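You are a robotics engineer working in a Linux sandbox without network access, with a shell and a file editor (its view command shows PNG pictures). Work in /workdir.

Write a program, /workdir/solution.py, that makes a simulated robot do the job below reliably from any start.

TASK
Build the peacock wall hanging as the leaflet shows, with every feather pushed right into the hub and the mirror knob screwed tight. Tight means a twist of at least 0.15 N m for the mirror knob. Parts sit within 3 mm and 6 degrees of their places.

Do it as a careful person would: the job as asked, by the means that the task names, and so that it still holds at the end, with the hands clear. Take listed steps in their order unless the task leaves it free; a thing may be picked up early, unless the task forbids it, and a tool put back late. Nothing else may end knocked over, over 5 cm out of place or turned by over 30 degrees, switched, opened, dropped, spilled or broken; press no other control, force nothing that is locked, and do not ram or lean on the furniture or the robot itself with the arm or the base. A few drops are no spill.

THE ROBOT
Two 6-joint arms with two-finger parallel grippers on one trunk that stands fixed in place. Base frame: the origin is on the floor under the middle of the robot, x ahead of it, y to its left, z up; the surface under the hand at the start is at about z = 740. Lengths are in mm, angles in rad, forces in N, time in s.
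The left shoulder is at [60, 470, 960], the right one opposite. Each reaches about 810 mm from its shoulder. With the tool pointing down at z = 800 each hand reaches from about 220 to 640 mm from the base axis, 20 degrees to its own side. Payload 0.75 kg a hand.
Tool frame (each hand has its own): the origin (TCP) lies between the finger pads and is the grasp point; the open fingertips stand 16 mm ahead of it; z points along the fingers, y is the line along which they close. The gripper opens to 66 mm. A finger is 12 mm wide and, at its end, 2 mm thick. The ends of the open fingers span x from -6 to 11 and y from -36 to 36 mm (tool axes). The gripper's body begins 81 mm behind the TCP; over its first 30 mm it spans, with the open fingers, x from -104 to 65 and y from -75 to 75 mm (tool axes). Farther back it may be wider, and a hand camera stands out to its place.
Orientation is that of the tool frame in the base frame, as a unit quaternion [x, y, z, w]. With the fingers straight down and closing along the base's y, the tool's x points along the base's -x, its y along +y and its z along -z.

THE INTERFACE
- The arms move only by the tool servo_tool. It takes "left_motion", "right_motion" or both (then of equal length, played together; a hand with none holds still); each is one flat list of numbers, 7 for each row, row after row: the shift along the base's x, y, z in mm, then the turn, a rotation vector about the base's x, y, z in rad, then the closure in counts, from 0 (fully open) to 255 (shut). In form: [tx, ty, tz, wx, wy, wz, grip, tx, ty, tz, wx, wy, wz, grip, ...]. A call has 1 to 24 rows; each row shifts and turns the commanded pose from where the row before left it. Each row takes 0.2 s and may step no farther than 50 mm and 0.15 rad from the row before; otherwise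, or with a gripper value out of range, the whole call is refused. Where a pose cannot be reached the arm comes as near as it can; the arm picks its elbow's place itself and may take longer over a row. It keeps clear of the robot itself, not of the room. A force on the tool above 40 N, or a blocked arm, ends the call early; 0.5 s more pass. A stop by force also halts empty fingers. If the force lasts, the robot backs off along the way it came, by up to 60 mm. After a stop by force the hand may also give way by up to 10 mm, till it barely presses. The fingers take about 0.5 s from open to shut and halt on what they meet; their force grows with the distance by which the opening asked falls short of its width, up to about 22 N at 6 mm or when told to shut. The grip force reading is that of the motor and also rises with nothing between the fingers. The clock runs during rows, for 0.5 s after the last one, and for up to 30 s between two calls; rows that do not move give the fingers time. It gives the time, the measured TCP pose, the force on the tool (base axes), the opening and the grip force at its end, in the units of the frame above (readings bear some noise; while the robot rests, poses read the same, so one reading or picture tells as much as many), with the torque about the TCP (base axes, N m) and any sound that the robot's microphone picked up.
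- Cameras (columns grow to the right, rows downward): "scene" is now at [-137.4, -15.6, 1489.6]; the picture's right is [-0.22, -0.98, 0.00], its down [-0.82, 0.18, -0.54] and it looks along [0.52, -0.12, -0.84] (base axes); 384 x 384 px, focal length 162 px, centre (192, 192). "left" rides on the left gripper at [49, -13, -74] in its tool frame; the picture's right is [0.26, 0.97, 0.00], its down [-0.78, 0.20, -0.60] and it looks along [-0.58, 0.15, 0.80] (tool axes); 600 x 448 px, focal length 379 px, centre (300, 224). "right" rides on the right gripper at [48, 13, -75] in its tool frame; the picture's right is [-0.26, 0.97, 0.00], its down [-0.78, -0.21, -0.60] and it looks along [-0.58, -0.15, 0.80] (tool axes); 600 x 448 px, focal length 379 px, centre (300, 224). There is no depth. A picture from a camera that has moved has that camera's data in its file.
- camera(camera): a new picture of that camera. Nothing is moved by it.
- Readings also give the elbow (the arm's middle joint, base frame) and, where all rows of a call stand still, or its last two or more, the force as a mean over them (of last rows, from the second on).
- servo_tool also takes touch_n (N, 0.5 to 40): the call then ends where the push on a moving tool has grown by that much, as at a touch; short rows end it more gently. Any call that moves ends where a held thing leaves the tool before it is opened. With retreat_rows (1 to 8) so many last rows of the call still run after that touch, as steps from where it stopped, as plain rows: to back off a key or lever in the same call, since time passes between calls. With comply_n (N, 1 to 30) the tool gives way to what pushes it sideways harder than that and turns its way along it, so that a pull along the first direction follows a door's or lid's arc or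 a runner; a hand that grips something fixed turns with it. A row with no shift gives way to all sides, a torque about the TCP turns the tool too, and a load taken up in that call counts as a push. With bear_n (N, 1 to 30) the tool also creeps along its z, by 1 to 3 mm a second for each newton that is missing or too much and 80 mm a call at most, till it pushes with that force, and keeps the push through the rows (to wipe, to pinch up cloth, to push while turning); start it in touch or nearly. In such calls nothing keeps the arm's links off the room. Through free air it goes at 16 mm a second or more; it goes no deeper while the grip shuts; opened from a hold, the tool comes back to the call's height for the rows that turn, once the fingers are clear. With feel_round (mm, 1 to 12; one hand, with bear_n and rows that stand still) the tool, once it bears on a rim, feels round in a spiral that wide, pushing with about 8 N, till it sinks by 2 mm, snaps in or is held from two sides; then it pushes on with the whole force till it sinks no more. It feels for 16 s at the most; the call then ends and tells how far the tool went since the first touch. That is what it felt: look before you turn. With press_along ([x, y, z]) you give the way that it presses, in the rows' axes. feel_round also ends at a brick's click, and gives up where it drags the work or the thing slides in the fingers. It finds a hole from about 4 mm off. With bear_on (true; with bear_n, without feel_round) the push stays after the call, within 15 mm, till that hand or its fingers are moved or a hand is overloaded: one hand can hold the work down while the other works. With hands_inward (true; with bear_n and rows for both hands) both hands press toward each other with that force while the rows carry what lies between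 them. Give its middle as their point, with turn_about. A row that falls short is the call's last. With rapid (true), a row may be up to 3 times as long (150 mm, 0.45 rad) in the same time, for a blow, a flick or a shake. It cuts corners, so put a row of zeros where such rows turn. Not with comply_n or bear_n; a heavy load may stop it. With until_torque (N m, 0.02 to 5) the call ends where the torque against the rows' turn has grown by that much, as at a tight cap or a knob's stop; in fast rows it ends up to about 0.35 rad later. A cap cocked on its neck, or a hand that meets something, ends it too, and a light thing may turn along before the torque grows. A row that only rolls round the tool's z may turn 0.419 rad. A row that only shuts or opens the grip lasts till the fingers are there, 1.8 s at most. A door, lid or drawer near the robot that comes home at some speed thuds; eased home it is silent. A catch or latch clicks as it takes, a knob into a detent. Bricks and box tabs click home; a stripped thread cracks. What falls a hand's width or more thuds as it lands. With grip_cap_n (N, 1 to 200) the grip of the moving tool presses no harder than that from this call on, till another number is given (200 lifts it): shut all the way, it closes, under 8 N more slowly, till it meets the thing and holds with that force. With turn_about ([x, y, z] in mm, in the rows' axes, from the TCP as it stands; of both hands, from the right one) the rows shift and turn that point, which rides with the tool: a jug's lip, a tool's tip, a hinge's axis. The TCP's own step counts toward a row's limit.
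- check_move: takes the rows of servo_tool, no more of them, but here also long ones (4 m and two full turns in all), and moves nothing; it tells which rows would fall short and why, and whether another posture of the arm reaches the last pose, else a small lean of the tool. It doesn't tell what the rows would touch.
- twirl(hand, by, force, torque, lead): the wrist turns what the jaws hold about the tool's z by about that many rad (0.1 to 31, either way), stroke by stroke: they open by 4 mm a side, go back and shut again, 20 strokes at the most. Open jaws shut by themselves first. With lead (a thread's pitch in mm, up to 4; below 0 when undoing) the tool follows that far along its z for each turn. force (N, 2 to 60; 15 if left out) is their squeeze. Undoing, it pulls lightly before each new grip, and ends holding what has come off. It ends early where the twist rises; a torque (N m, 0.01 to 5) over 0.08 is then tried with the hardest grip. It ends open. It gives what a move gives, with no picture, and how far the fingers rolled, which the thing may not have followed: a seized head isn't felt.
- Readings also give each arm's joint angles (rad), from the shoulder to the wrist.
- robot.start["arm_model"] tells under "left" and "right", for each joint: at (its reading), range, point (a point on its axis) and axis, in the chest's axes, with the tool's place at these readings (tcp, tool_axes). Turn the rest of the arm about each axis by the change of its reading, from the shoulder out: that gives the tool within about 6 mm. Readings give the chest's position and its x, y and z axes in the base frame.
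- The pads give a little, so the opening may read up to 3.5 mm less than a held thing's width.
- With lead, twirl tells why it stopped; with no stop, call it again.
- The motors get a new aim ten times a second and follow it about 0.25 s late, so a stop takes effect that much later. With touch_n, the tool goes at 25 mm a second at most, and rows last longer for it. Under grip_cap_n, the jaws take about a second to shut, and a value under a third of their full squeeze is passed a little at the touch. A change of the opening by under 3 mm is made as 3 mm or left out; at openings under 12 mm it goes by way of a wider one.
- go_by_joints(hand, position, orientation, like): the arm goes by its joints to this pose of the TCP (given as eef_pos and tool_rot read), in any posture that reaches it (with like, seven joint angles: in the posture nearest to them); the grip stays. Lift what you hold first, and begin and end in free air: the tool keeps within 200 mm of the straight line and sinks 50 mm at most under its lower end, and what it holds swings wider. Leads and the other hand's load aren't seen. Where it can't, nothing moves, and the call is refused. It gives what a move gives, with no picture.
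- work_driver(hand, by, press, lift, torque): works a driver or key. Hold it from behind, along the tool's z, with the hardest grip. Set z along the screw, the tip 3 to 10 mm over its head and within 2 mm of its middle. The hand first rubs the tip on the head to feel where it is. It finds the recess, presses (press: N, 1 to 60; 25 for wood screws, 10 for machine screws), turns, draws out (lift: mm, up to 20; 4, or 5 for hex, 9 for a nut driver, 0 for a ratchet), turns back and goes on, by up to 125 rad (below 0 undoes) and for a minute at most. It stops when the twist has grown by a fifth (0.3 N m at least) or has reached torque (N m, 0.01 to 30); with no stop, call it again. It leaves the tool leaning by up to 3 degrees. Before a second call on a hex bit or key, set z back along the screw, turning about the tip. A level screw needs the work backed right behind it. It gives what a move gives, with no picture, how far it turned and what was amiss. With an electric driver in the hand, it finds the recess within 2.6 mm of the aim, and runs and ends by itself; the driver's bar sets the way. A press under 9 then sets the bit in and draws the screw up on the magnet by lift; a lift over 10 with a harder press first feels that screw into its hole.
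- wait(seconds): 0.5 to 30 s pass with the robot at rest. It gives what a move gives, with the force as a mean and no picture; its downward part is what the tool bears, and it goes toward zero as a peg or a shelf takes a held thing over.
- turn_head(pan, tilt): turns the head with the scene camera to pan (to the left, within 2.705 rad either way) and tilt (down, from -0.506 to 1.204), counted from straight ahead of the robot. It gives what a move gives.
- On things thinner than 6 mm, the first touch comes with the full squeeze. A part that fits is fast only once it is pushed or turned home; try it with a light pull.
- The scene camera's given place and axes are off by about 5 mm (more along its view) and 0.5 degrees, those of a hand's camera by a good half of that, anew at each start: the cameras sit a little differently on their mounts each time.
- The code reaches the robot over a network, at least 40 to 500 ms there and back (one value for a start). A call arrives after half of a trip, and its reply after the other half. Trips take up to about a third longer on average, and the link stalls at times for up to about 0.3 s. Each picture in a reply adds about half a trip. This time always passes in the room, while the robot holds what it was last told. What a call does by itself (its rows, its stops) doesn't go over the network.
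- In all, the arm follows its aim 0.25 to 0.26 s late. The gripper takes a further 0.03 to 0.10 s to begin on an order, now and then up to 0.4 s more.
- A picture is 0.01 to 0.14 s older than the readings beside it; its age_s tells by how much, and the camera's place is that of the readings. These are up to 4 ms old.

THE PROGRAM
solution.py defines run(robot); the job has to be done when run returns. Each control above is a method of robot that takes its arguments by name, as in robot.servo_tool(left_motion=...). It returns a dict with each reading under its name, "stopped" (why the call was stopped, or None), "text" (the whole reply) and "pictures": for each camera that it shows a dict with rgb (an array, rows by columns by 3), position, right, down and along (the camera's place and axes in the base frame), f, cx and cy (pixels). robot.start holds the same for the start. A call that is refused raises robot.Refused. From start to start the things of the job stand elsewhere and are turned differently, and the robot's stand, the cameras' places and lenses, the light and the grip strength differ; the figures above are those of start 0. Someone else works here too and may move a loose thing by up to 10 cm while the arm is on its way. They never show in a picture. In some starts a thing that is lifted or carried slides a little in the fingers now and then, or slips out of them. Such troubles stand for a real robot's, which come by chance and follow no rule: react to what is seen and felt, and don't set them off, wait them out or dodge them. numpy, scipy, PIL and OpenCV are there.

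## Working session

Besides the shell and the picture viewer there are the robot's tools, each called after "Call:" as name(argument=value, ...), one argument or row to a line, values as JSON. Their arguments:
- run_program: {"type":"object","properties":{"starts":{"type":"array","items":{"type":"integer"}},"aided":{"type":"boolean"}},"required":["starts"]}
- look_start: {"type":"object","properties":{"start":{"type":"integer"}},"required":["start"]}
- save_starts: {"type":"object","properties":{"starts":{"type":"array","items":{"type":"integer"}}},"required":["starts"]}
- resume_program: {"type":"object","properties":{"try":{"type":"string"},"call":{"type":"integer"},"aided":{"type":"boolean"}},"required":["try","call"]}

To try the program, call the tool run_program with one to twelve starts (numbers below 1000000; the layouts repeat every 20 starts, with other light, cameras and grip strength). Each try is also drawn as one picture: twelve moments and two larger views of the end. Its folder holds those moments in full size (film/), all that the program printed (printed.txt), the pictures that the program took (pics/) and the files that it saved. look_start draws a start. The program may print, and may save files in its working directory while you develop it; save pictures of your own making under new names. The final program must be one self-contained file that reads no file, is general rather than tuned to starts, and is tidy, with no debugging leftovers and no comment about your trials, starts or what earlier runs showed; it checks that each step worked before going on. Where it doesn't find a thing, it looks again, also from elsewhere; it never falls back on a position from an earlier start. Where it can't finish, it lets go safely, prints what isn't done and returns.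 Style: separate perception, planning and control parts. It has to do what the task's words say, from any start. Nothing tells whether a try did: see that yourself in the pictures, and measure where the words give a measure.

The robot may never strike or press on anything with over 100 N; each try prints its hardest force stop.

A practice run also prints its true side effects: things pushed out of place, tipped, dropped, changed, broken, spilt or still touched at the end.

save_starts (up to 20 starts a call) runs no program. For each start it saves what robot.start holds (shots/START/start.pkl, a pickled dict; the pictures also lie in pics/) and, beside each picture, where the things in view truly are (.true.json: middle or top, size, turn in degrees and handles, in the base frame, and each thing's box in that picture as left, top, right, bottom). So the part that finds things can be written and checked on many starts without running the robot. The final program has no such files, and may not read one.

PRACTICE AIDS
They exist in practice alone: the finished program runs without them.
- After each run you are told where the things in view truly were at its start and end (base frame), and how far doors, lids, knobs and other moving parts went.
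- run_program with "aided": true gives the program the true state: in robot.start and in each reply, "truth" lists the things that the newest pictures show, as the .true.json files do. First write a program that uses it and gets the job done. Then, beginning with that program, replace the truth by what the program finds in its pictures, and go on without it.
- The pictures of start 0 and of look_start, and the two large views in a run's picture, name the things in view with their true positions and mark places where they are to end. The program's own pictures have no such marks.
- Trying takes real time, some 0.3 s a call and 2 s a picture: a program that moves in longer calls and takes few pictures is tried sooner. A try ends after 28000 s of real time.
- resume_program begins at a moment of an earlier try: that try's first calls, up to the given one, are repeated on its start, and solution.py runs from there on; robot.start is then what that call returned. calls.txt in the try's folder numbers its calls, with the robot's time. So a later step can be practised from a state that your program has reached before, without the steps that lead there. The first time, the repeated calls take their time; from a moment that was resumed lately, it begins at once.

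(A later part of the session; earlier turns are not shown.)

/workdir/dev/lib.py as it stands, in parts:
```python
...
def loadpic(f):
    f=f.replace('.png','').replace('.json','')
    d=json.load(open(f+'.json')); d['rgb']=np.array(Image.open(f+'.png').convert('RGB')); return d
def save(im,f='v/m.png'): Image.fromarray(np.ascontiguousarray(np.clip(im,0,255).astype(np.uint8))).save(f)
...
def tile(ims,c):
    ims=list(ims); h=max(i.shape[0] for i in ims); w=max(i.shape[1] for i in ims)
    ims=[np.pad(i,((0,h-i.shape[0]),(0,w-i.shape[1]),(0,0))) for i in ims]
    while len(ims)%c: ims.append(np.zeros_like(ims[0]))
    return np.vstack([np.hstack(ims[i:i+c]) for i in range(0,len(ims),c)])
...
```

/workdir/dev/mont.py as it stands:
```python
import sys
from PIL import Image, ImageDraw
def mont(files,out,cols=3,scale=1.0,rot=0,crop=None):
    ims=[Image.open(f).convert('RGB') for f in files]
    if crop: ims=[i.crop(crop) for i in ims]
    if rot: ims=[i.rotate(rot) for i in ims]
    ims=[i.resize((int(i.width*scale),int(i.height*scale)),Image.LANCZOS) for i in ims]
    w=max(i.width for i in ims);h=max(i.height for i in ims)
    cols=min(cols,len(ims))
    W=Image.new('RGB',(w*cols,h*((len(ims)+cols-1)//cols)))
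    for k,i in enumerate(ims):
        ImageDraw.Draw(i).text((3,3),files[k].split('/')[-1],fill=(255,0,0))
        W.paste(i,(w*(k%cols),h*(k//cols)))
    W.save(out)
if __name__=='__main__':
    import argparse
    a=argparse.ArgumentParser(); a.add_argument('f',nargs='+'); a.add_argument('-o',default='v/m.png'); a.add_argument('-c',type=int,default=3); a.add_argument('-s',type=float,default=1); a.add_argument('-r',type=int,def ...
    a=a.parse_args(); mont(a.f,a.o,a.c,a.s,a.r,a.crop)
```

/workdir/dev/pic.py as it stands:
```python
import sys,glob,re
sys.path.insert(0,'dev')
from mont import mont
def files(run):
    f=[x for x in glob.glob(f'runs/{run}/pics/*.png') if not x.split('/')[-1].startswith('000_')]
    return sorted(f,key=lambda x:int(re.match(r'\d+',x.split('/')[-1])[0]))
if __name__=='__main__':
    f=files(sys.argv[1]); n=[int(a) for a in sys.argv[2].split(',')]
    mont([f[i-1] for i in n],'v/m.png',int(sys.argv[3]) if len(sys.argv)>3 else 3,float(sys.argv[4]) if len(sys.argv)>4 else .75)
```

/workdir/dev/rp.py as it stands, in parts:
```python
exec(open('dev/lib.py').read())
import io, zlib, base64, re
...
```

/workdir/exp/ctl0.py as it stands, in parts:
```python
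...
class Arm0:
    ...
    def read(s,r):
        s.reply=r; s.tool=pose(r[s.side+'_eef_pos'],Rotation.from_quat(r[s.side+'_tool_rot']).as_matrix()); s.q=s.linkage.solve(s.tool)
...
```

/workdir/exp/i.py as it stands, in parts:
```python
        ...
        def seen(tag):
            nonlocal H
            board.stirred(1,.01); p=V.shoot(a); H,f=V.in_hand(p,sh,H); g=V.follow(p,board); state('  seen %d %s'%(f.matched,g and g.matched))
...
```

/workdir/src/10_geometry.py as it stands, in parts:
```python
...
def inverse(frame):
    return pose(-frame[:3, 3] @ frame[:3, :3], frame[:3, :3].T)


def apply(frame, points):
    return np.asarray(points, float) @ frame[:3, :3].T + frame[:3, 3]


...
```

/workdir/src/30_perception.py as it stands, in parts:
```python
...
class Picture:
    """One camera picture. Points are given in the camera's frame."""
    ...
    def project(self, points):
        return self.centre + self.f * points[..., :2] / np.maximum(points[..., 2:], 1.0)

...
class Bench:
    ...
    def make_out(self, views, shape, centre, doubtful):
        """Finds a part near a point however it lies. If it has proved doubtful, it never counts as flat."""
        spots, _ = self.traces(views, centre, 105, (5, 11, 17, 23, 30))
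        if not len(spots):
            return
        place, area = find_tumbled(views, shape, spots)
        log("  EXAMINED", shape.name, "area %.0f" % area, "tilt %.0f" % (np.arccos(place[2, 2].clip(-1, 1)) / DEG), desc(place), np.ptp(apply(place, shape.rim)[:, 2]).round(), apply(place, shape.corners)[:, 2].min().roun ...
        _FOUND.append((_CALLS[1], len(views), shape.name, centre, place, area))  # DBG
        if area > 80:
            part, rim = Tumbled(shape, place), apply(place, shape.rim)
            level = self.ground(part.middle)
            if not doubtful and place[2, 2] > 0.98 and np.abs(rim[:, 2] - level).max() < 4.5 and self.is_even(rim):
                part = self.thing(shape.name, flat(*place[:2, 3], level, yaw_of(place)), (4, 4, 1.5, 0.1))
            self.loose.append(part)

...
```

Call:
run_program(
  starts=[1,3,8,13,14,17],
  aided=true,
)

```text
start 1: the program ran to its end; ended at 968 s after 442 calls; force stops 0; side effects: none; picture: runs/031_start1/film.png
truly, at the start (base frame, mm): peacock board middle [417.0, -65.0, 766.0], turned -177.0 degrees; long feather middle [285.0, 268.0, 750.0], turned -72.0 degrees; short feather middle [288.0, -306.0, 750.0], turned 12.0 degrees; long feather middle [340.0, 286.0, 750.0], turned -72.0 degrees; short feather middle [305.0, -359.0, 750.0], turned 47.0 degrees; long feather middle [396.0, 304.0, 750.0], turned -72.0 degrees; short feather middle [311.0, -415.0, 750.0], turned 12.0 degrees; long feather middle [451.0, 323.0, 750.0], turned -72.0 degrees; short feather middle [323.0, -470.0, 750.0], turned 12.0 degrees; long feather middle [512.0, 367.0, 750.0], turned -66.0 degrees; peacock wing middle [394.0, -359.0, 750.0], turned 31.0 degrees; peacock wing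 middle [490.0, -320.0, 750.0], turned 155.0 degrees; peacock body middle [492.0, -417.0, 750.0], turned -78.0 degrees; mirror knob middle [392.0, -437.0, 752.0], turned -78.0 degrees; long feather tray middle [396.0, 304.0, 746.0], turned -72.0 degrees; peacock piece tray middle [403.0, -367.0, 746.0], turned -78.0 degrees
truly, at the end (base frame, mm): peacock board middle [417.0, -65.0, 766.0], turned -177.0 degrees; long feather middle [285.0, 268.0, 750.0], turned -72.0 degrees; short feather middle [448.0, -539.0, 745.0], turned 3.0 degrees; long feather middle [502.0, 140.0, 745.0], turned 141.0 degrees; short feather middle [305.0, -359.0, 750.0], turned 47.0 degrees; long feather middle [396.0, 304.0, 750.0], turned -72.0 degrees; short feather middle [311.0, -415.0, 750.0], turned 12.0 degrees; long feather middle [451.0, 323.0, 750.0], turned -72.0 degrees; short feather middle [605.0, -209.0, 745.0], turned -144.0 degrees; long feather middle [512.0, 367.0, 750.0], turned -66.0 degrees; peacock wing middle [379.0, -136.0, 755.0], turned 115.0 degrees; peacock wing middle [384.0, -199.0, 745.0], turned -33.0 degrees; peacock body middle [310.0, -184.0, 745.0], turned 35.0 degrees; mirror knob middle [510.0, -390.0, 752.0], turned 146.0 degrees; peacock piece tray middle [403.0, -367.0, 746.0], turned -78.0 degrees; long feather tray middle [396.0, 304.0, 746.0], turned -72.0 degrees
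 442/103 Not done: the short feathers, the long feathers, the wings, the bo
{'alias 200 270': 1} moves 10 [442, 103] real 840 cpu 72

start 3: the program ran to its end; ended at 4814 s after 2110 calls; force stops 0; side effects: pc short4 on the floor; pc wing r on the floor; pc knob on the floor; picture: runs/031_start3/film.png
truly, at the start (base frame, mm): peacock board middle [481.0, 7.0, 766.0], turned 5.0 degrees; long feather middle [369.0, 314.0, 750.0], turned -82.0 degrees; short feather middle [400.0, -266.0, 750.0], turned 0.0 degrees; long feather middle [427.0, 322.0, 750.0], turned -82.0 degrees; short feather middle [400.0, -322.0, 750.0], turned 0.0 degrees; long feather middle [484.0, 330.0, 750.0], turned -82.0 degrees; short feather middle [400.0, -378.0, 750.0], turned 0.0 degrees; long feather middle [542.0, 338.0, 750.0], turned -82.0 degrees; short feather middle [400.0, -434.0, 750.0], turned 0.0 degrees; long feather middle [599.0, 346.0, 750.0], turned -82.0 degrees; peacock wing middle [487.0, -268.0, 750.0], turned -176.0 degrees; peacock wing middle [599.0, -303.0, 750.0], turned -90.0 degrees; peacock body middle [577.0, -417.0, 750.0], turned -90.0 degrees; mirror knob middle [474.0, -416.0, 752.0], turned -90.0 degrees; long feather tray middle [484.0, 330.0, 746.0], turned -82.0 degrees; peacock piece tray middle [500.0, -350.0, 746.0], turned -90.0 degrees
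truly, at the end (base frame, mm): peacock board middle [481.0, 7.0, 766.0], turned 5.0 degrees; long feather middle [506.0, 258.0, 750.0], turned -174.0 degrees; long feather middle [427.0, 322.0, 750.0], turned -82.0 degrees; short feather middle [400.0, -323.0, 750.0], turned 0.0 degrees; long feather middle [484.0, 330.0, 750.0], turned -82.0 degrees; short feather middle [400.0, -379.0, 750.0], turned 0.0 degrees; long feather middle [542.0, 338.0, 750.0], turned -82.0 degrees; long feather middle [599.0, 346.0, 750.0], turned -82.0 degrees; peacock wing middle [497.0, -272.0, 750.0], turned 67.0 degrees; peacock body middle [577.0, -419.0, 750.0], turned -90.0 degrees; long feather tray middle [484.0, 330.0, 746.0], turned -82.0 degrees; peacock piece tray middle [501.0, -351.0, 746.0], turned -90.0 degrees
  52/019 the fingers did not get round the short feather
  65/022 the fingers missed the short feather
 189/068 stuck short feather
1365/545 the fingers missed the left wing
1779/717 the fingers missed the right wing
2110/862 Not done: the short feathers, the long feathers, the wings, the bo
{} moves 9 [2110, 862] real 3704 cpu 576

start 8: the program ran to its end; ended at 225 s after 116 calls; force stops 1, the hardest at 40 N; side effects: pc short2 is still touched; picture: runs/031_start8/film.png
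truly, at the start (base frame, mm): peacock board middle [437.0, 41.0, 766.0], turned -160.0 degrees; long feather middle [328.0, 380.0, 750.0], turned -99.0 degrees; short feather middle [327.0, -179.0, 750.0], turned 1.0 degrees; long feather middle [385.0, 371.0, 750.0], turned -99.0 degrees; short feather middle [328.0, -235.0, 750.0], turned 1.0 degrees; long feather middle [443.0, 362.0, 750.0], turned -99.0 degrees; short feather middle [329.0, -291.0, 750.0], turned 1.0 degrees; long feather middle [500.0, 354.0, 750.0], turned -99.0 degrees; short feather middle [330.0, -347.0, 750.0], turned 1.0 degrees; long feather middle [557.0, 345.0, 750.0], turned -99.0 degrees; peacock wing middle [426.0, -177.0, 750.0], turned -76.0 degrees; peacock wing middle [527.0, -212.0, 750.0], turned -89.0 degrees; peacock body middle [506.0, -327.0, 750.0], turned -89.0 degrees; mirror knob middle [404.0, -327.0, 752.0], turned -89.0 degrees; long feather tray middle [443.0, 362.0, 746.0], turned -99.0 degrees; peacock piece tray middle [429.0, -261.0, 746.0], turned -89.0 degrees
truly, at the end (base frame, mm): peacock board middle [437.0, 41.0, 766.0], turned -160.0 degrees; long feather middle [328.0, 380.0, 750.0], turned -99.0 degrees; short feather middle [327.0, -179.0, 750.0], turned 1.0 degrees; long feather middle [385.0, 371.0, 750.0], turned -99.0 degrees; long feather middle [443.0, 362.0, 750.0], turned -99.0 degrees; short feather middle [329.0, -291.0, 750.0], turned 1.0 degrees; long feather middle [500.0, 354.0, 750.0], turned -99.0 degrees; short feather middle [330.0, -347.0, 750.0], turned 1.0 degrees; long feather middle [557.0, 345.0, 750.0], turned -99.0 degrees; peacock wing middle [426.0, -177.0, 750.0], turned -76.0 degrees; peacock wing middle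 [527.0, -212.0, 750.0], turned -89.0 degrees; peacock body middle [506.0, -327.0, 750.0], turned -89.0 degrees; long feather tray middle [443.0, 362.0, 746.0], turned -99.0 degrees; peacock piece tray middle [429.0, -261.0, 746.0], turned -89.0 degrees
 114/046 Giving up: stopped in row 3 (right hand): the force on the tool pa
 116/046 Not done: the short feathers, the long feathers, the wings, the bo
{} moves 0 [116, 46] real 249 cpu 27

start 13: the program ran to its end; ended at 948 s after 401 calls; force stops 0; side effects: none; picture: runs/031_start13/film.png
truly, at the start (base frame, mm): peacock board middle [379.0, -107.0, 766.0], turned -166.0 degrees; long feather middle [259.0, 271.0, 750.0], turned -98.0 degrees; short feather middle [312.0, -330.0, 750.0], turned 151.0 degrees; long feather middle [317.0, 264.0, 750.0], turned -98.0 degrees; short feather middle [292.0, -383.0, 750.0], turned 2.0 degrees; long feather middle [374.0, 256.0, 750.0], turned -98.0 degrees; short feather middle [294.0, -439.0, 750.0], turned 2.0 degrees; long feather middle [432.0, 248.0, 750.0], turned -98.0 degrees; short feather middle [296.0, -495.0, 750.0], turned 2.0 degrees; long feather middle [489.0, 241.0, 750.0], turned -98.0 degrees; peacock wing middle [407.0, -320.0, 750.0], turned 2.0 degrees; peacock wing middle [480.0, -405.0, 750.0], turned -74.0 degrees; peacock body middle [472.0, -472.0, 750.0], turned -88.0 degrees; mirror knob middle [369.0, -475.0, 752.0], turned -88.0 degrees; peacock piece tray middle [393.0, -408.0, 746.0], turned -88.0 degrees; long feather tray middle [374.0, 256.0, 746.0], turned -98.0 degrees
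truly, at the end (base frame, mm): peacock board middle [379.0, -107.0, 766.0], turned -166.0 degrees; long feather middle [259.0, 271.0, 750.0], turned -98.0 degrees; short feather middle [312.0, -330.0, 750.0], turned 151.0 degrees; long feather middle [317.0, 264.0, 750.0], turned -98.0 degrees; short feather middle [393.0, -505.0, 750.0], turned 42.0 degrees; long feather middle [413.0, 344.0, 750.0], turned 159.0 degrees; short feather middle [294.0, -439.0, 750.0], turned 2.0 degrees; long feather middle [432.0, 249.0, 750.0], turned -98.0 degrees; short feather middle [357.0, 102.0, 745.0], turned -52.0 degrees; long feather middle [476.0, 214.0, 750.0], turned -98.0 degrees; peacock wing middle [338.0, -395.0, 750.0], turned -155.0 degrees; peacock wing middle [479.0, -211.0, 745.0], turned 118.0 degrees; peacock body middle [583.0, -120.0, 745.0], turned -162.0 degrees; mirror knob middle [483.0, -421.0, 752.0], turned 156.0 degrees; peacock piece tray middle [393.0, -408.0, 746.0], turned -88.0 degrees; long feather tray middle [374.0, 256.0, 746.0], turned -98.0 degrees
  54/021 Setback in dropping: the long feather is not where it was
 286/076 the fingers missed the knob
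 401/097 Not done: the short feathers, the long feathers, the wings, the bo
{} moves 9 [401, 97] real 832 cpu 70

start 14: the program ran to its end; ended at 769 s after 360 calls; force stops 0; side effects: none; picture: runs/031_start14/film.png
truly, at the start (base frame, mm): peacock board middle [374.0, -42.0, 766.0], turned 27.0 degrees; long feather middle [281.0, 349.0, 750.0], turned -96.0 degrees; short feather middle [273.0, -267.0, 750.0], turned -1.0 degrees; long feather middle [339.0, 343.0, 750.0], turned -96.0 degrees; short feather middle [272.0, -323.0, 750.0], turned -1.0 degrees; long feather middle [397.0, 337.0, 750.0], turned -96.0 degrees; short feather middle [271.0, -379.0, 750.0], turned -1.0 degrees; long feather middle [455.0, 331.0, 750.0], turned -96.0 degrees; short feather middle [270.0, -435.0, 750.0], turned -1.0 degrees; long feather middle [512.0, 325.0, 750.0], turned -96.0 degrees; peacock wing middle [370.0, -265.0, 750.0], turned -62.0 degrees; peacock wing middle [471.0, -308.0, 750.0], turned -91.0 degrees; peacock body middle [447.0, -421.0, 750.0], turned -91.0 degrees; mirror knob middle [345.0, -418.0, 752.0], turned -91.0 degrees; peacock piece tray middle [372.0, -353.0, 746.0], turned -91.0 degrees; long feather tray middle [397.0, 337.0, 746.0], turned -96.0 degrees
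truly, at the end (base frame, mm): peacock board middle [374.0, -42.0, 766.0], turned 27.0 degrees; long feather middle [281.0, 349.0, 750.0], turned -96.0 degrees; short feather middle [273.0, -267.0, 750.0], turned -1.0 degrees; long feather middle [339.0, 343.0, 750.0], turned -96.0 degrees; short feather middle [272.0, -323.0, 750.0], turned -1.0 degrees; long feather middle [214.0, 103.0, 745.0], turned 18.0 degrees; short feather middle [319.0, -357.0, 750.0], turned 179.0 degrees; long feather middle [455.0, 331.0, 750.0], turned -96.0 degrees; short feather middle [270.0, -435.0, 750.0], turned -1.0 degrees; long feather middle [433.0, 70.0, 745.0], turned 154.0 degrees; peacock wing middle [375.0, -397.0, 750.0], turned 33.0 degrees; peacock wing middle [438.0, -264.0, 750.0], turned 54.0 degrees; peacock body middle [466.0, -327.0, 750.0], turned 150.0 degrees; mirror knob middle [464.0, -420.0, 752.0], turned -120.0 degrees; peacock piece tray middle [372.0, -353.0, 746.0], turned -91.0 degrees; long feather tray middle [397.0, 337.0, 746.0], turned -96.0 degrees
 157/045 Setback in dropping: the body is not where it was
 278/072 stuck long feather
 360/090 Not done: the short feathers, the long feathers, the wings, the bo
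{} moves 7 [360, 90] real 722 cpu 57

start 17: the program ran to its end; ended at 346 s after 171 calls; force stops 1, the hardest at 40 N; side effects: pc knob on the floor; picture: runs/031_start17/film.png
truly, at the start (base frame, mm): peacock board middle [416.0, 78.0, 766.0], turned -88.0 degrees; long feather middle [337.0, 431.0, 750.0], turned -104.0 degrees; short feather middle [363.0, -169.0, 750.0], turned 0.0 degrees; long feather middle [393.0, 417.0, 750.0], turned -104.0 degrees; short feather middle [363.0, -225.0, 750.0], turned 0.0 degrees; long feather middle [449.0, 404.0, 750.0], turned -104.0 degrees; short feather middle [364.0, -281.0, 750.0], turned 0.0 degrees; long feather middle [506.0, 390.0, 750.0], turned -104.0 degrees; short feather middle [364.0, -337.0, 750.0], turned 0.0 degrees; long feather middle [579.0, 427.0, 750.0], turned -80.0 degrees; peacock wing middle [454.0, -200.0, 750.0], turned -176.0 degrees; peacock wing middle [539.0, -220.0, 750.0], turned 45.0 degrees; peacock body middle [541.0, -319.0, 750.0], turned -90.0 degrees; mirror knob middle [438.0, -319.0, 752.0], turned -90.0 degrees; long feather tray middle [449.0, 404.0, 746.0], turned -104.0 degrees; peacock piece tray middle [464.0, -253.0, 746.0], turned -90.0 degrees
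truly, at the end (base frame, mm): peacock board middle [379.0, 122.0, 766.0], turned -86.0 degrees; long feather middle [337.0, 431.0, 750.0], turned -104.0 degrees; short feather middle [363.0, -169.0, 750.0], turned 0.0 degrees; long feather middle [393.0, 417.0, 750.0], turned -104.0 degrees; short feather middle [363.0, -225.0, 750.0], turned 0.0 degrees; long feather middle [449.0, 404.0, 750.0], turned -104.0 degrees; short feather middle [364.0, -281.0, 750.0], turned 0.0 degrees; long feather middle [491.0, 393.0, 750.0], turned 57.0 degrees; short feather middle [292.0, -133.0, 745.0], turned 96.0 degrees; long feather middle [579.0, 427.0, 750.0], turned -80.0 degrees; peacock wing middle [454.0, -200.0, 750.0], turned -176.0 degrees; peacock wing middle [539.0, -220.0, 750.0], turned 45.0 degrees; peacock body middle [541.0, -319.0, 750.0], turned -90.0 degrees; long feather tray middle [449.0, 404.0, 746.0], turned -104.0 degrees; peacock piece tray middle [464.0, -253.0, 746.0], turned -90.0 degrees
  54/019 the fingers did not get round the short feather
  74/025 Setback in dropping: stopped in row 10 (left hand): the held thing
 169/057 Giving up: stopped in row 6 (right hand): the force on the tool pa
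 171/057 Not done: the short feathers, the long feathers, the wings, the bo
{} moves 2 [171, 57] real 303 cpu 35
```

```bash
cd /workdir; for s in 1 13 14 17 8; do echo == $s; grep -E "DROP|EXAMINED|MOVE|PRINT|release|STOP| grip " runs/031_start$s/log.txt | awk '/DROP/{printf "\n"} {printf "%s ; ", $0}' | sed -E 's/ +/ /g; s/\[[-0-9. ]+\|[-0-9. ]+\]//g; s/lean\([^)]*\)//g; s/ feather//g; s/TUMBLED//g; s/EXAMINED/EX/g; s/[0-9]+\/[0-9]+ (release|grip)/\1/g; s/release +;//g' | cut -c1-520; echo; done
```

```text
== 1
 grip 22.6 24 ; 
 41/016 DROP short [344. -63. 885.] ; 49/019 EX short area 470 tilt 90  34.0 740.0 ; 49/019 MOVE right short  w10  cost 1.5   ; grip 9.3 10.0 ;  73/022 EX short area 552 tilt 88  24.0 740.0 ; 73/022 MOVE right short  w10  cost 1.6   ; grip 9.0 10.0 ;  95/025 EX short area 720 tilt 3  1.0 739.0 ; grip 28.7 30.4 ; 
 107/028 DROP long [363. 232. 878.] ; 115/031 EX long area 455 tilt 40  33.0 739.0 ; 115/031 MOVE left long  w7  cost 1.9   ; grip 5.8 7 ;  136/034 EX long area 1416 tilt 1  2.0 743.0 ; grip 25.8 27 ; 
 148/037 DROP knob [ 422. -235. 889.] ; 156/040 EX knob area 496 tilt 178  1.0 740.0 ; 156/040 MOVE right knob  w27  cost 10.8   ; grip 25.8 27.0 ;  177/043 EX knob area 447 tilt 83  27.0 743.0 ; 177/043 MOVE right knob  w27  cost 1.1   ; grip 25.5 27.0 ;  197/046 EX knob area 308 tilt 2  1.0 739.0 ; grip 38.9 40 ; 
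 208/049 DROP right wing [ 436. -251. 866.] ; 216/052 EX right wing area 1236 tilt 1  0.0 739.0 ; grip 38.9 40 ; 
 227/055 DROP body [ 362. -244. 880.] ; 235/058 EX body area 2267 tilt 13  9.0 744.0 ; 235/058 MOVE right body  w16  cost 0.7   ; grip 16.2 16 ;  255/061 EX body area 2363 tilt 1  1.0 744.0 ; grip 22.6 24 ; 
 268/064 DROP short [ 431. -419. 861.] ; 276/067 EX short area 479 tilt 11  12.0 740.0 ; 276/067 MOVE right short  w24  cost 0.7   ; grip 22.3 24 ;  297/070 EX short area 566 tilt 0  0.0 739.0 ; grip 38.9 40 ; 
 308/073 DROP left wing [ 340. -125. 867.] ; 316/076 EX left wing area 1524 tilt 2  2.0 749.0 ; grip 28.7 30.4 ; 
 328/079 DROP long [459. 210. 861.] ; 336/082 EX long area 1216 tilt 91  31.0 744.0 ; 336/082 MOVE left long  w10  cost 1.8   ; grip 9.0 10.0 ;  359/085 EX long area 1193 tilt 2  1.0 739.0 ; grip 25.5 27 ; 
 371/088 DROP knob [ 480. -410. 873.] ; 379/091 EX knob area 450 tilt 84  27.0 744.0 ; 379/091 MOVE right knob  w27  cost 1.1   ; grip 25.8 27.0 ;  401/094 EX knob area 355 tilt 2  1.0 744.0 ; grip 38.9 40 ; 
 412/097 DROP body [ 350. -292. 877.] ; 420/100 EX body area 810 tilt 163  25.0 739.0 ; 420/100 MOVE right body  w40  cost 7.7   ; grip 38.9 40 ;  441/103 EX body area 1883 tilt 0  1.0 740.0 ; 442/103 PRINT Not done: the shorts, the longs, the wings, the body, the mirror knob, tightening the knob. ; 

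== 13
 grip 22.6 24 ; 
 41/016 DROP short [ 464. -386. 888.] ; 49/019 EX short area 239 tilt 3  2.0 743.0 ; 54/021 PRINT Setback in dropping: the long is not where it was ; grip 25.7 27 ; 
 67/024 DROP knob [432. -74. 881.] ; 74/027 EX knob area 289 tilt 4  2.0 750.0 ; grip 38.9 40 ; 
 85/030 DROP right wing [ 410. -309. 881.] ; 93/033 EX right wing area 1089 tilt 14  17.0 740.0 ; 93/033 MOVE right right wing  w44  cost 0.3   ; grip 44.2 44 ;  114/036 EX right wing area 1530 tilt 2  2.0 740.0 ; grip 38.9 40 ; 
 125/039 DROP body [ 401. -204. 879.] ; 133/042 EX body area 982 tilt 86  40.0 741.0 ; 133/042 MOVE right body  w10  cost 1.5   ; grip 9.9 10.0 ;  155/045 EX body area 2289 tilt 1  1.0 745.0 ; grip 22.7 24 ; 
 166/048 DROP short [392. -48. 867.] ; 174/051 EX short area 34 tilt 3  3.0 792.0 ; grip 39.0 40 ; 
 189/055 DROP left wing [ 358. -262. 884.] ; 197/058 EX left wing area 616 tilt 166  10.0 748.0 ; 197/058 MOVE right left wing  w44  cost 4.8   ; grip 42.5 44 ;  218/061 EX left wing area 1600 tilt 161  13.0 745.0 ; 218/061 MOVE right left wing  w40  cost 7.1   ; grip 39.0 40 ;  240/064 EX left wing area 1611 tilt 1  1.0 745.0 ; grip 28.7 30.4 ; 
 252/067 DROP long [383. 374. 863.] ; 260/070 EX long area 1342 tilt 1  1.0 743.0 ; grip 25.0 27 ; 
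 272/073 DROP knob [ 366. -207. 885.] ; 280/076 EX knob area 218 tilt 143  16.0 739.0 ; 280/076 MOVE right knob  w27  cost 9.1   ; grip 20.0 27.0 ; 286/076 PRINT Setback: the fingers missed the knob ; 294/079 EX knob area 404 tilt 150  13.0 740.0 ; 294/079 MOVE right knob  w27  cost 5.3   ; grip 26.9 27.0 ;  314/082 EX knob area 616 tilt 176  2.0 744.0 ; 314/082 MOVE right knob  w27  cost 9.5   ; grip 24.5 27.0 ;  335/085 EX knob area 439 tilt 84  27.0 744.0 ; 335/085 MOVE right knob  w27  cost 1.1   ; grip 25.1 27
 369/091 DROP body [ 432. -106. 862.] ; 377/094 EX body area 1634 tilt 91  41.0 750.0 ; 377/094 MOVE right body  w10  cost 1.5   ; grip 9.7 10.0 ;  400/097 EX body area 2256 tilt 3  3.0 740.0 ; 401/097 PRINT Not done: the shorts, the longs, the wings, the body, the mirror knob, tightening the knob. ; 

== 14
 grip 22.5 24 ; 
 41/016 DROP short [ 409. -416. 889.] ; 49/019 EX short area 388 tilt 6  3.0 745.0 ; grip 28.5 30.4 ; 
 62/022 DROP long [345. 167. 887.] ; 70/025 EX long area 547 tilt 6  3.0 739.0 ; grip 25.8 27 ; 
 82/028 DROP knob [ 348. -254. 888.] ; 90/031 EX knob area 413 tilt 177  2.0 745.0 ; 90/031 MOVE right knob  w27  cost 9.8   ; grip 24.3 27.0 ;  112/034 EX knob area 455 tilt 84  27.0 745.0 ; 112/034 MOVE right knob  w27  cost 1.1   ; grip 25.2 27.0 ;  132/037 EX knob area 414 tilt 4  2.0 745.0 ; grip 39.0 40 ; 
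 144/040 DROP right wing [ 439. -398. 877.] ; 152/043 EX right wing area 1142 tilt 2  2.0 745.0 ; 157/045 PRINT Setback in dropping: the body is not where it was ; grip 22.5 24 ; 
 169/048 DROP short [ 359. -130. 872.] ; 177/051 EX short area 196 tilt 169  10.0 742.0 ; 177/051 MOVE right short  w24  cost 9.2   ; grip 22.5 24 ;  198/054 EX short area 596 tilt 91  64.0 746.0 ; 198/054 MOVE right short  w10  cost 1.5   ; grip 9.0 10.0 ;  218/057 EX short area 683 tilt 4  3.0 745.0 ; grip 39.0 40 ; 
 231/060 DROP left wing [ 361. -298. 861.] ; 239/063 EX left wing area 1601 tilt 164  15.0 747.0 ; 239/063 MOVE right left wing  w40  cost 6.1   ; grip 38.7 40 ;  259/066 EX left wing area 1611 tilt 2  2.0 745.0 ; grip 28.5 30.4 ; 
 271/069 DROP long [410. 90. 877.] ; 278/072 EX long area 670 tilt 3  2.0 740.0 ; 278/072 PRINT stuck long ; grip 25.8 27 ; 
 290/075 DROP knob [ 403. -386. 889.] ; 298/078 EX knob area 303 tilt 84  27.0 755.0 ; 298/078 MOVE right knob  w27  cost 1.1   ; grip 25.8 27.0 ;  318/081 EX knob area 431 tilt 3  1.0 745.0 ; grip 38.7 40 ; 
 331/084 DROP body [ 362. -320. 863.] ; 339/087 EX body area 2036 tilt 23  16.0 746.0 ; 339/087 MOVE right body  w16  cost 0.2   ; grip 16.2 16 ;  359/090 EX body area 2286 tilt 3  3.0 744.0 ; 360/090 PRINT Not done: the shorts, the longs, the wings, the body, the mirror knob, tightening the knob. ; 

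== 17
 grip 22.6 24 ; 
 41/016 DROP short [ 387. -234. 871.] ; 49/019 EX short area 329 tilt 14  11.0 739.0 ; 49/019 MOVE left short  w24  cost 1.5   ; 54/019 PRINT Setback: the fingers did not get round the short ; 63/022 EX short area 463 tilt 7  3.0 741.0 ; grip 28.7 30.4 ; 74/025 STOP stopped in row 10 (left hand): the held thing left the tool; the commanded pose is now the measured one ; 74/025 PRINT Setback in dropping: stopped in row 10 (left hand): the held thing left the tool; the commanded pose is now the measured one ; 82/028 
 117/034 DROP knob [ 430. -325. 866.] ; 125/037 EX knob area 0 tilt 53  22.0 795.0 ; 136/042 EX knob area 5 tilt 142  17.0 750.0 ; 144/046 EX body area 2057 tilt 5  5.0 741.0 ; 153/050 EX knob area -168 tilt 69  25.0 739.0 ; 162/054 EX knob area -38 tilt 64  24.0 739.0 ; 169/057 STOP stopped in row 6 (right hand): the force on the tool passed its limit at 40 N (the readings are from after the stop); the commanded pose is now the measured one ; 169/057 PRINT Giving up: stopped in row 6 (right hand): the force on the

== 8
 grip 22.4 24 ; 
 41/016 DROP short [341. -69. 882.] ; 49/019 EX short area 0 tilt 13  9.0 750.0 ; 60/024 EX short area 4 tilt 75  25.0 788.0 ; 71/029 EX short area 0 tilt 34  27.0 782.0 ; 86/035 EX short area 3 tilt 98  24.0 759.0 ; 110/045 EX short area 30 tilt 114  26.0 770.0 ; 114/046 STOP stopped in row 3 (right hand): the force on the tool passed its limit at 40 N (the readings are from after the stop); the commanded pose is now the measured one ; 114/046 PRINT Giving up: stopped in row 3 (right hand): the force on the tool p
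```

```bash
cd /workdir && tail -22 runs/031_start8/log.txt | grep -v " fit " | cut -c1-170; echo; tail -30 runs/031_start17/log.txt | grep -v " fit " | cut -c1-170; grep -n -A3 "^114\b\|^ *114" runs/031_start8/calls.txt | cut -c1-300 | head; python3 dev/pic.py 031_start8 17,18,19,44,45,46 3 0.6
```

```text
 103/042     follow long feather 70 90
 103/042     observe [('long feather', [454.0, 353.0, 755.0], -99), ('long feather', [396.0, 362.0, 755.0], -99), ('long feather', [570.0, 334.0, 755.0], -99)]
 103/042     traces short feather 103 [[396. 354. 750.]]
 103/042     route 0 inf 24
 105/043     route 0 inf 24
 107/044     route 0 inf 24
 110/045   EXAMINED short feather area 30 tilt 114 [335.1 270.0 797.8 | 114.9 -9.3 -26.6] 26.0 770.0
 110/045     route 0 inf 24
 111/045     route 0 inf 24
 113/046     tray 26 58 [432.7 -267.9 740.2 | 0.0 0.0 -0.0]
 113/046     observe []
 113/046     traces short feather 216 [[ 221. -667.  750.]]
 113/046     route 0 inf 24
 114/046 STOP stopped in row 3 (right hand): the force on the tool passed its limit at 40 N (the readings are from after the stop); the commanded pose is now the measured
 114/046 PRINT Giving up: stopped in row 3 (right hand): the force on the tool passed its limit at 40 N (the readings are from after the stop); the commanded pose is now 
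 115/046     route 0 inf 24
 116/046 PRINT Not done: the short feathers, the long feathers, the wings, the body, the mirror knob, tightening the knob.

 164/055     observe [('body', [541.0, -324.0, 755.0], -90), ('right wing', [541.0, -224.0, 755.0], 44)]
 164/055     traces knob 21 [[ 556. -228.  750.]]
 164/055     route 0 inf 24
 166/056     observe []
 166/056     traces knob 140 [[ 387. -700.  750.]]
 166/056     route 0 inf 24
 168/057     route 0 inf 24
 169/057 STOP stopped in row 6 (right hand): the force on the tool passed its limit at 40 N (the readings are from after the stop); the commanded pose is now the measured
 169/057 PRINT Giving up: stopped in row 6 (right hand): the force on the tool passed its limit at 40 N (the readings are from after the stop); the commanded pose is now 
 170/057     route 0 inf 24
 171/057 PRINT Not done: the short feathers, the long feathers, the wings, the body, the mirror knob, tightening the knob.
114:114 222.3 s servo_tool
115-115 223.2 s go_by_joints
116-116 225.2 s servo_tool
```

View /workdir/runs/031_start8/film.png

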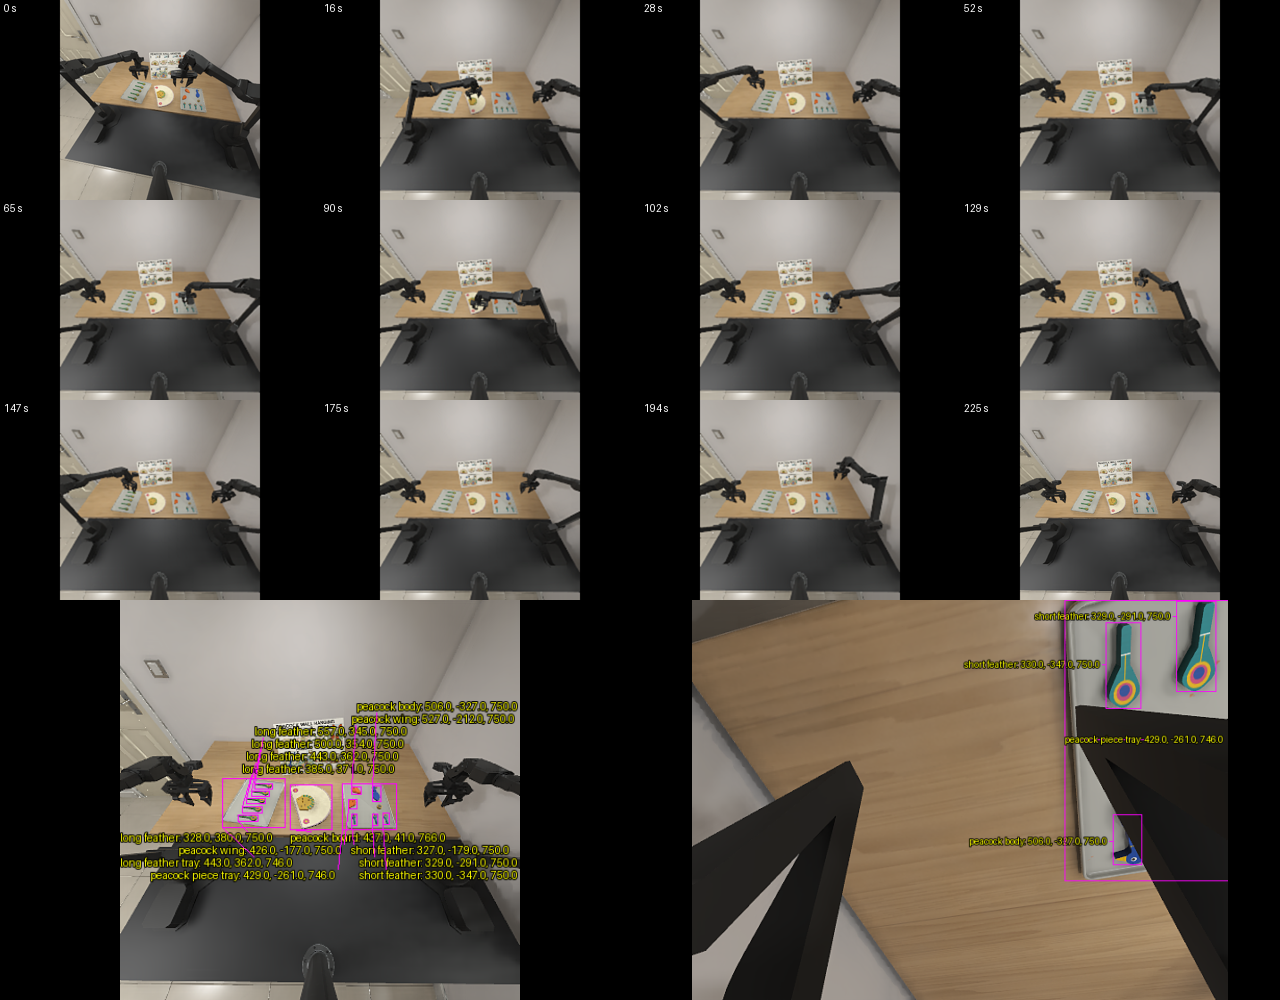

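```bash
cd /workdir && cat > /tmp/t.py <<'EOF'
exec(open('dev/lib.py').read())
ims=[];seen=set()
for d in sorted(glob.glob('runs/0[23]*_start*'))[::-1]:
    s=int(d.split('start')[1])
    f=sorted(glob.glob(d+'/pics/*scene.png'))
    f=[x for x in f if not x.split('/')[-1].startswith('000')]
    if s in seen or not f: continue
    seen.add(s); p=Picture(loadpic(f[0]))
    ys,xs=np.meshgrid(np.arange(1000,-1000,-6.),np.arange(1100,0,-6.))
    uv=p.project(apply(inverse(p.read_pose),np.c_[xs.ravel(),ys.ravel(),np.full(xs.size,740)])).reshape(*xs.shape,2).astype(np.float32)
    im=cv2.remap(p.rgb,uv[...,0]-.5,uv[...,1]-.5,cv2.INTER_LINEAR).astype(np.uint8)
    for y in (-700,-600,600,700): im[::4,int((1000-y)/6)]=(255,0,255)
    for x in (200,800): im[int((1100-x)/6),::4]=(255,0,255)
    cv2.putText(im,str(s),(3,14),0,.5,(255,255,0),1); ims.append(im)
save(tile(ims,5))
EOF
python3 /tmp/t.py; grep -E "DROP|EXAMINED|MOVE|PRINT|release|STOP| grip |righting" runs/031_start3/log.txt | awk '$1+0<200' | cut -c1-190 | head -24;  grep -E "DROP|MOVE|release" runs/031_start3/log.txt | awk '$1+0>200' | cut -c1-190 | head -30
```

```text
  36/015   grip 22.6 24
  40/016 DROP short feather [ 369. -415.  862.]
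  48/019   EXAMINED short feather area 368 tilt 135 [296.7 -440.5 750.4 | -128.0 52.2 -29.0] 17.0 740.0
  48/019   righting 27 600 [np.float64(3.6), np.float64(3.6), np.float64(4.1)]
  48/019 MOVE right short feather [296.7 -440.5 750.4 | -128.0 52.2 -29.0] w10 lean(-8 82) cost 3.6 [303.0 -510.0 740.0 | 0.0 0.0 0.0] TUMBLED
  52/019 PRINT Setback: the fingers did not get round the short feather
  60/022   EXAMINED short feather area 250 tilt 140 [296.9 -441.6 750.5 | -133.0 54.0 -28.0] 15.0 741.0
  60/022   righting 5 600 [np.float64(7.3), np.float64(8.6), np.float64(10.5)]
  60/022 MOVE right short feather [296.9 -441.6 750.5 | -133.0 54.0 -28.0] w24 lean(-38 18) cost 7.3 [319.0 -482.3 740.0 | 0.0 0.0 -60.0] TUMBLED
  65/022   grip 18.0 24
  65/022 PRINT Setback: the fingers missed the short feather
  73/025   EXAMINED short feather area 183 tilt 178 [327.7 -414.4 752.1 | -87.6 155.8 -2.7] 1.0 741.0
  73/025   righting 17 600 [np.float64(8.3), np.float64(8.3), np.float64(8.9)]
  73/025 MOVE right short feather [327.7 -414.4 752.1 | -87.6 155.8 -2.7] w7 lean(30 0) cost 8.3 [351.0 -537.7 740.0 | 0.0 0.0 120.0] TUMBLED
  79/025   grip 6.0 7
  84/025   release [326.1 -491.4 805.0 | -83.0 47.7 95.7] [2.5 -1.1 0.6 | 0.2 -0.2 -0.1]
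  96/028   EXAMINED short feather area 7 tilt 63 [435.2 -371.2 827.2 | -42.9 51.1 58.1] 57.0 770.0
 108/032   EXAMINED short feather area 20 tilt 62 [382.8 -330.5 814.1 | 27.5 59.0 56.8] 37.0 779.0
 119/037   EXAMINED short feather area 0 tilt 96 [389.9 -264.8 791.9 | -76.7 -66.0 -53.3] 63.0 790.0
 141/047   EXAMINED short feather area 2 tilt 90 [392.4 180.6 750.1 | -89.6 -21.7 -35.1] 44.0 748.0
 180/064   EXAMINED short feather area 225 tilt 7 [589.0 -417.3 739.8 | -1.7 -11.4 -177.6] 3.0 739.0
 189/068   EXAMINED body area 1971 tilt 2 [562.6 -415.3 746.3 | 0.7 1.7 -89.6] 2.0 745.0
 189/068   righting 0 600 []
 189/068 PRINT stuck short feather
 201/071 DROP long feather [414. 416. 883.]
 209/074 MOVE left long feather [403.3 439.5 756.6 | -1.3 124.7 129.4] w10 lean(1 -89) cost 1.4 [312.0 480.0 740.0 | 0.0 0.0 0.0] TUMBLED
 219/074   release [314.9 475.7 753.4 | 54.4 0.3 0.2] [2.7 2.4 -0.5 | 0.4 -0.4 -0.0]
 243/080 DROP knob [ 330. -311.  890.]
 482/184 DROP right wing [ 349. -208.  882.]
 644/252 DROP short feather [472. -40. 887.]
 828/332 MOVE right short feather [530.0 5.8 766.9 | -50.1 104.4 -111.6] w10 lean(-27 63) cost 2.4 [547.3 -104.0 740.0 | 0.0 0.0 -30.0] TUMBLED
 842/332   release [544.9 -104.2 742.2 | -54.3 -11.5 -27.4] [-2.3 -0.7 -0.6 | -0.9 0.1 0.2]
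 996/397 MOVE right short feather [537.0 -103.0 744.8 | -82.6 5.4 -23.0] w10 lean(5 85) cost 1.9 [543.0 -120.0 740.0 | 0.0 0.0 0.0] TUMBLED
1007/397   release [546.7 -120.2 744.8 | -53.6 -11.1 -0.3] [3.7 -1.2 2.2 | -0.7 -0.7 -0.1]
1210/480 DROP left wing [ 397. -141.  883.]
1359/545 MOVE right left wing [496.4 -169.2 751.6 | -126.8 -122.3 1.8] w42 lean(25 17) cost 8.7 [486.0 -144.2 740.0 | 0.0 0.0 60.0] TUMBLED
1538/619 MOVE right left wing [492.0 -148.7 751.1 | -101.8 -147.3 0.8] w40 lean(18 24) cost 8.0 [486.0 -234.2 745.0 | 0.0 0.0 60.0] TUMBLED
1549/619   release [488.6 -233.2 748.9 | -92.8 10.3 46.1] [1.5 1.7 3.5 | 0.0 -1.2 0.2]
1773/717 MOVE right right wing [464.8 -259.6 790.8 | -77.4 65.8 62.2] w44 lean(70 -18) cost 1.4 [460.8 -269.0 745.0 | -0.0 -0.0 -150.0] TUMBLED
1949/791 DROP long feather [423. 249. 881.]
```

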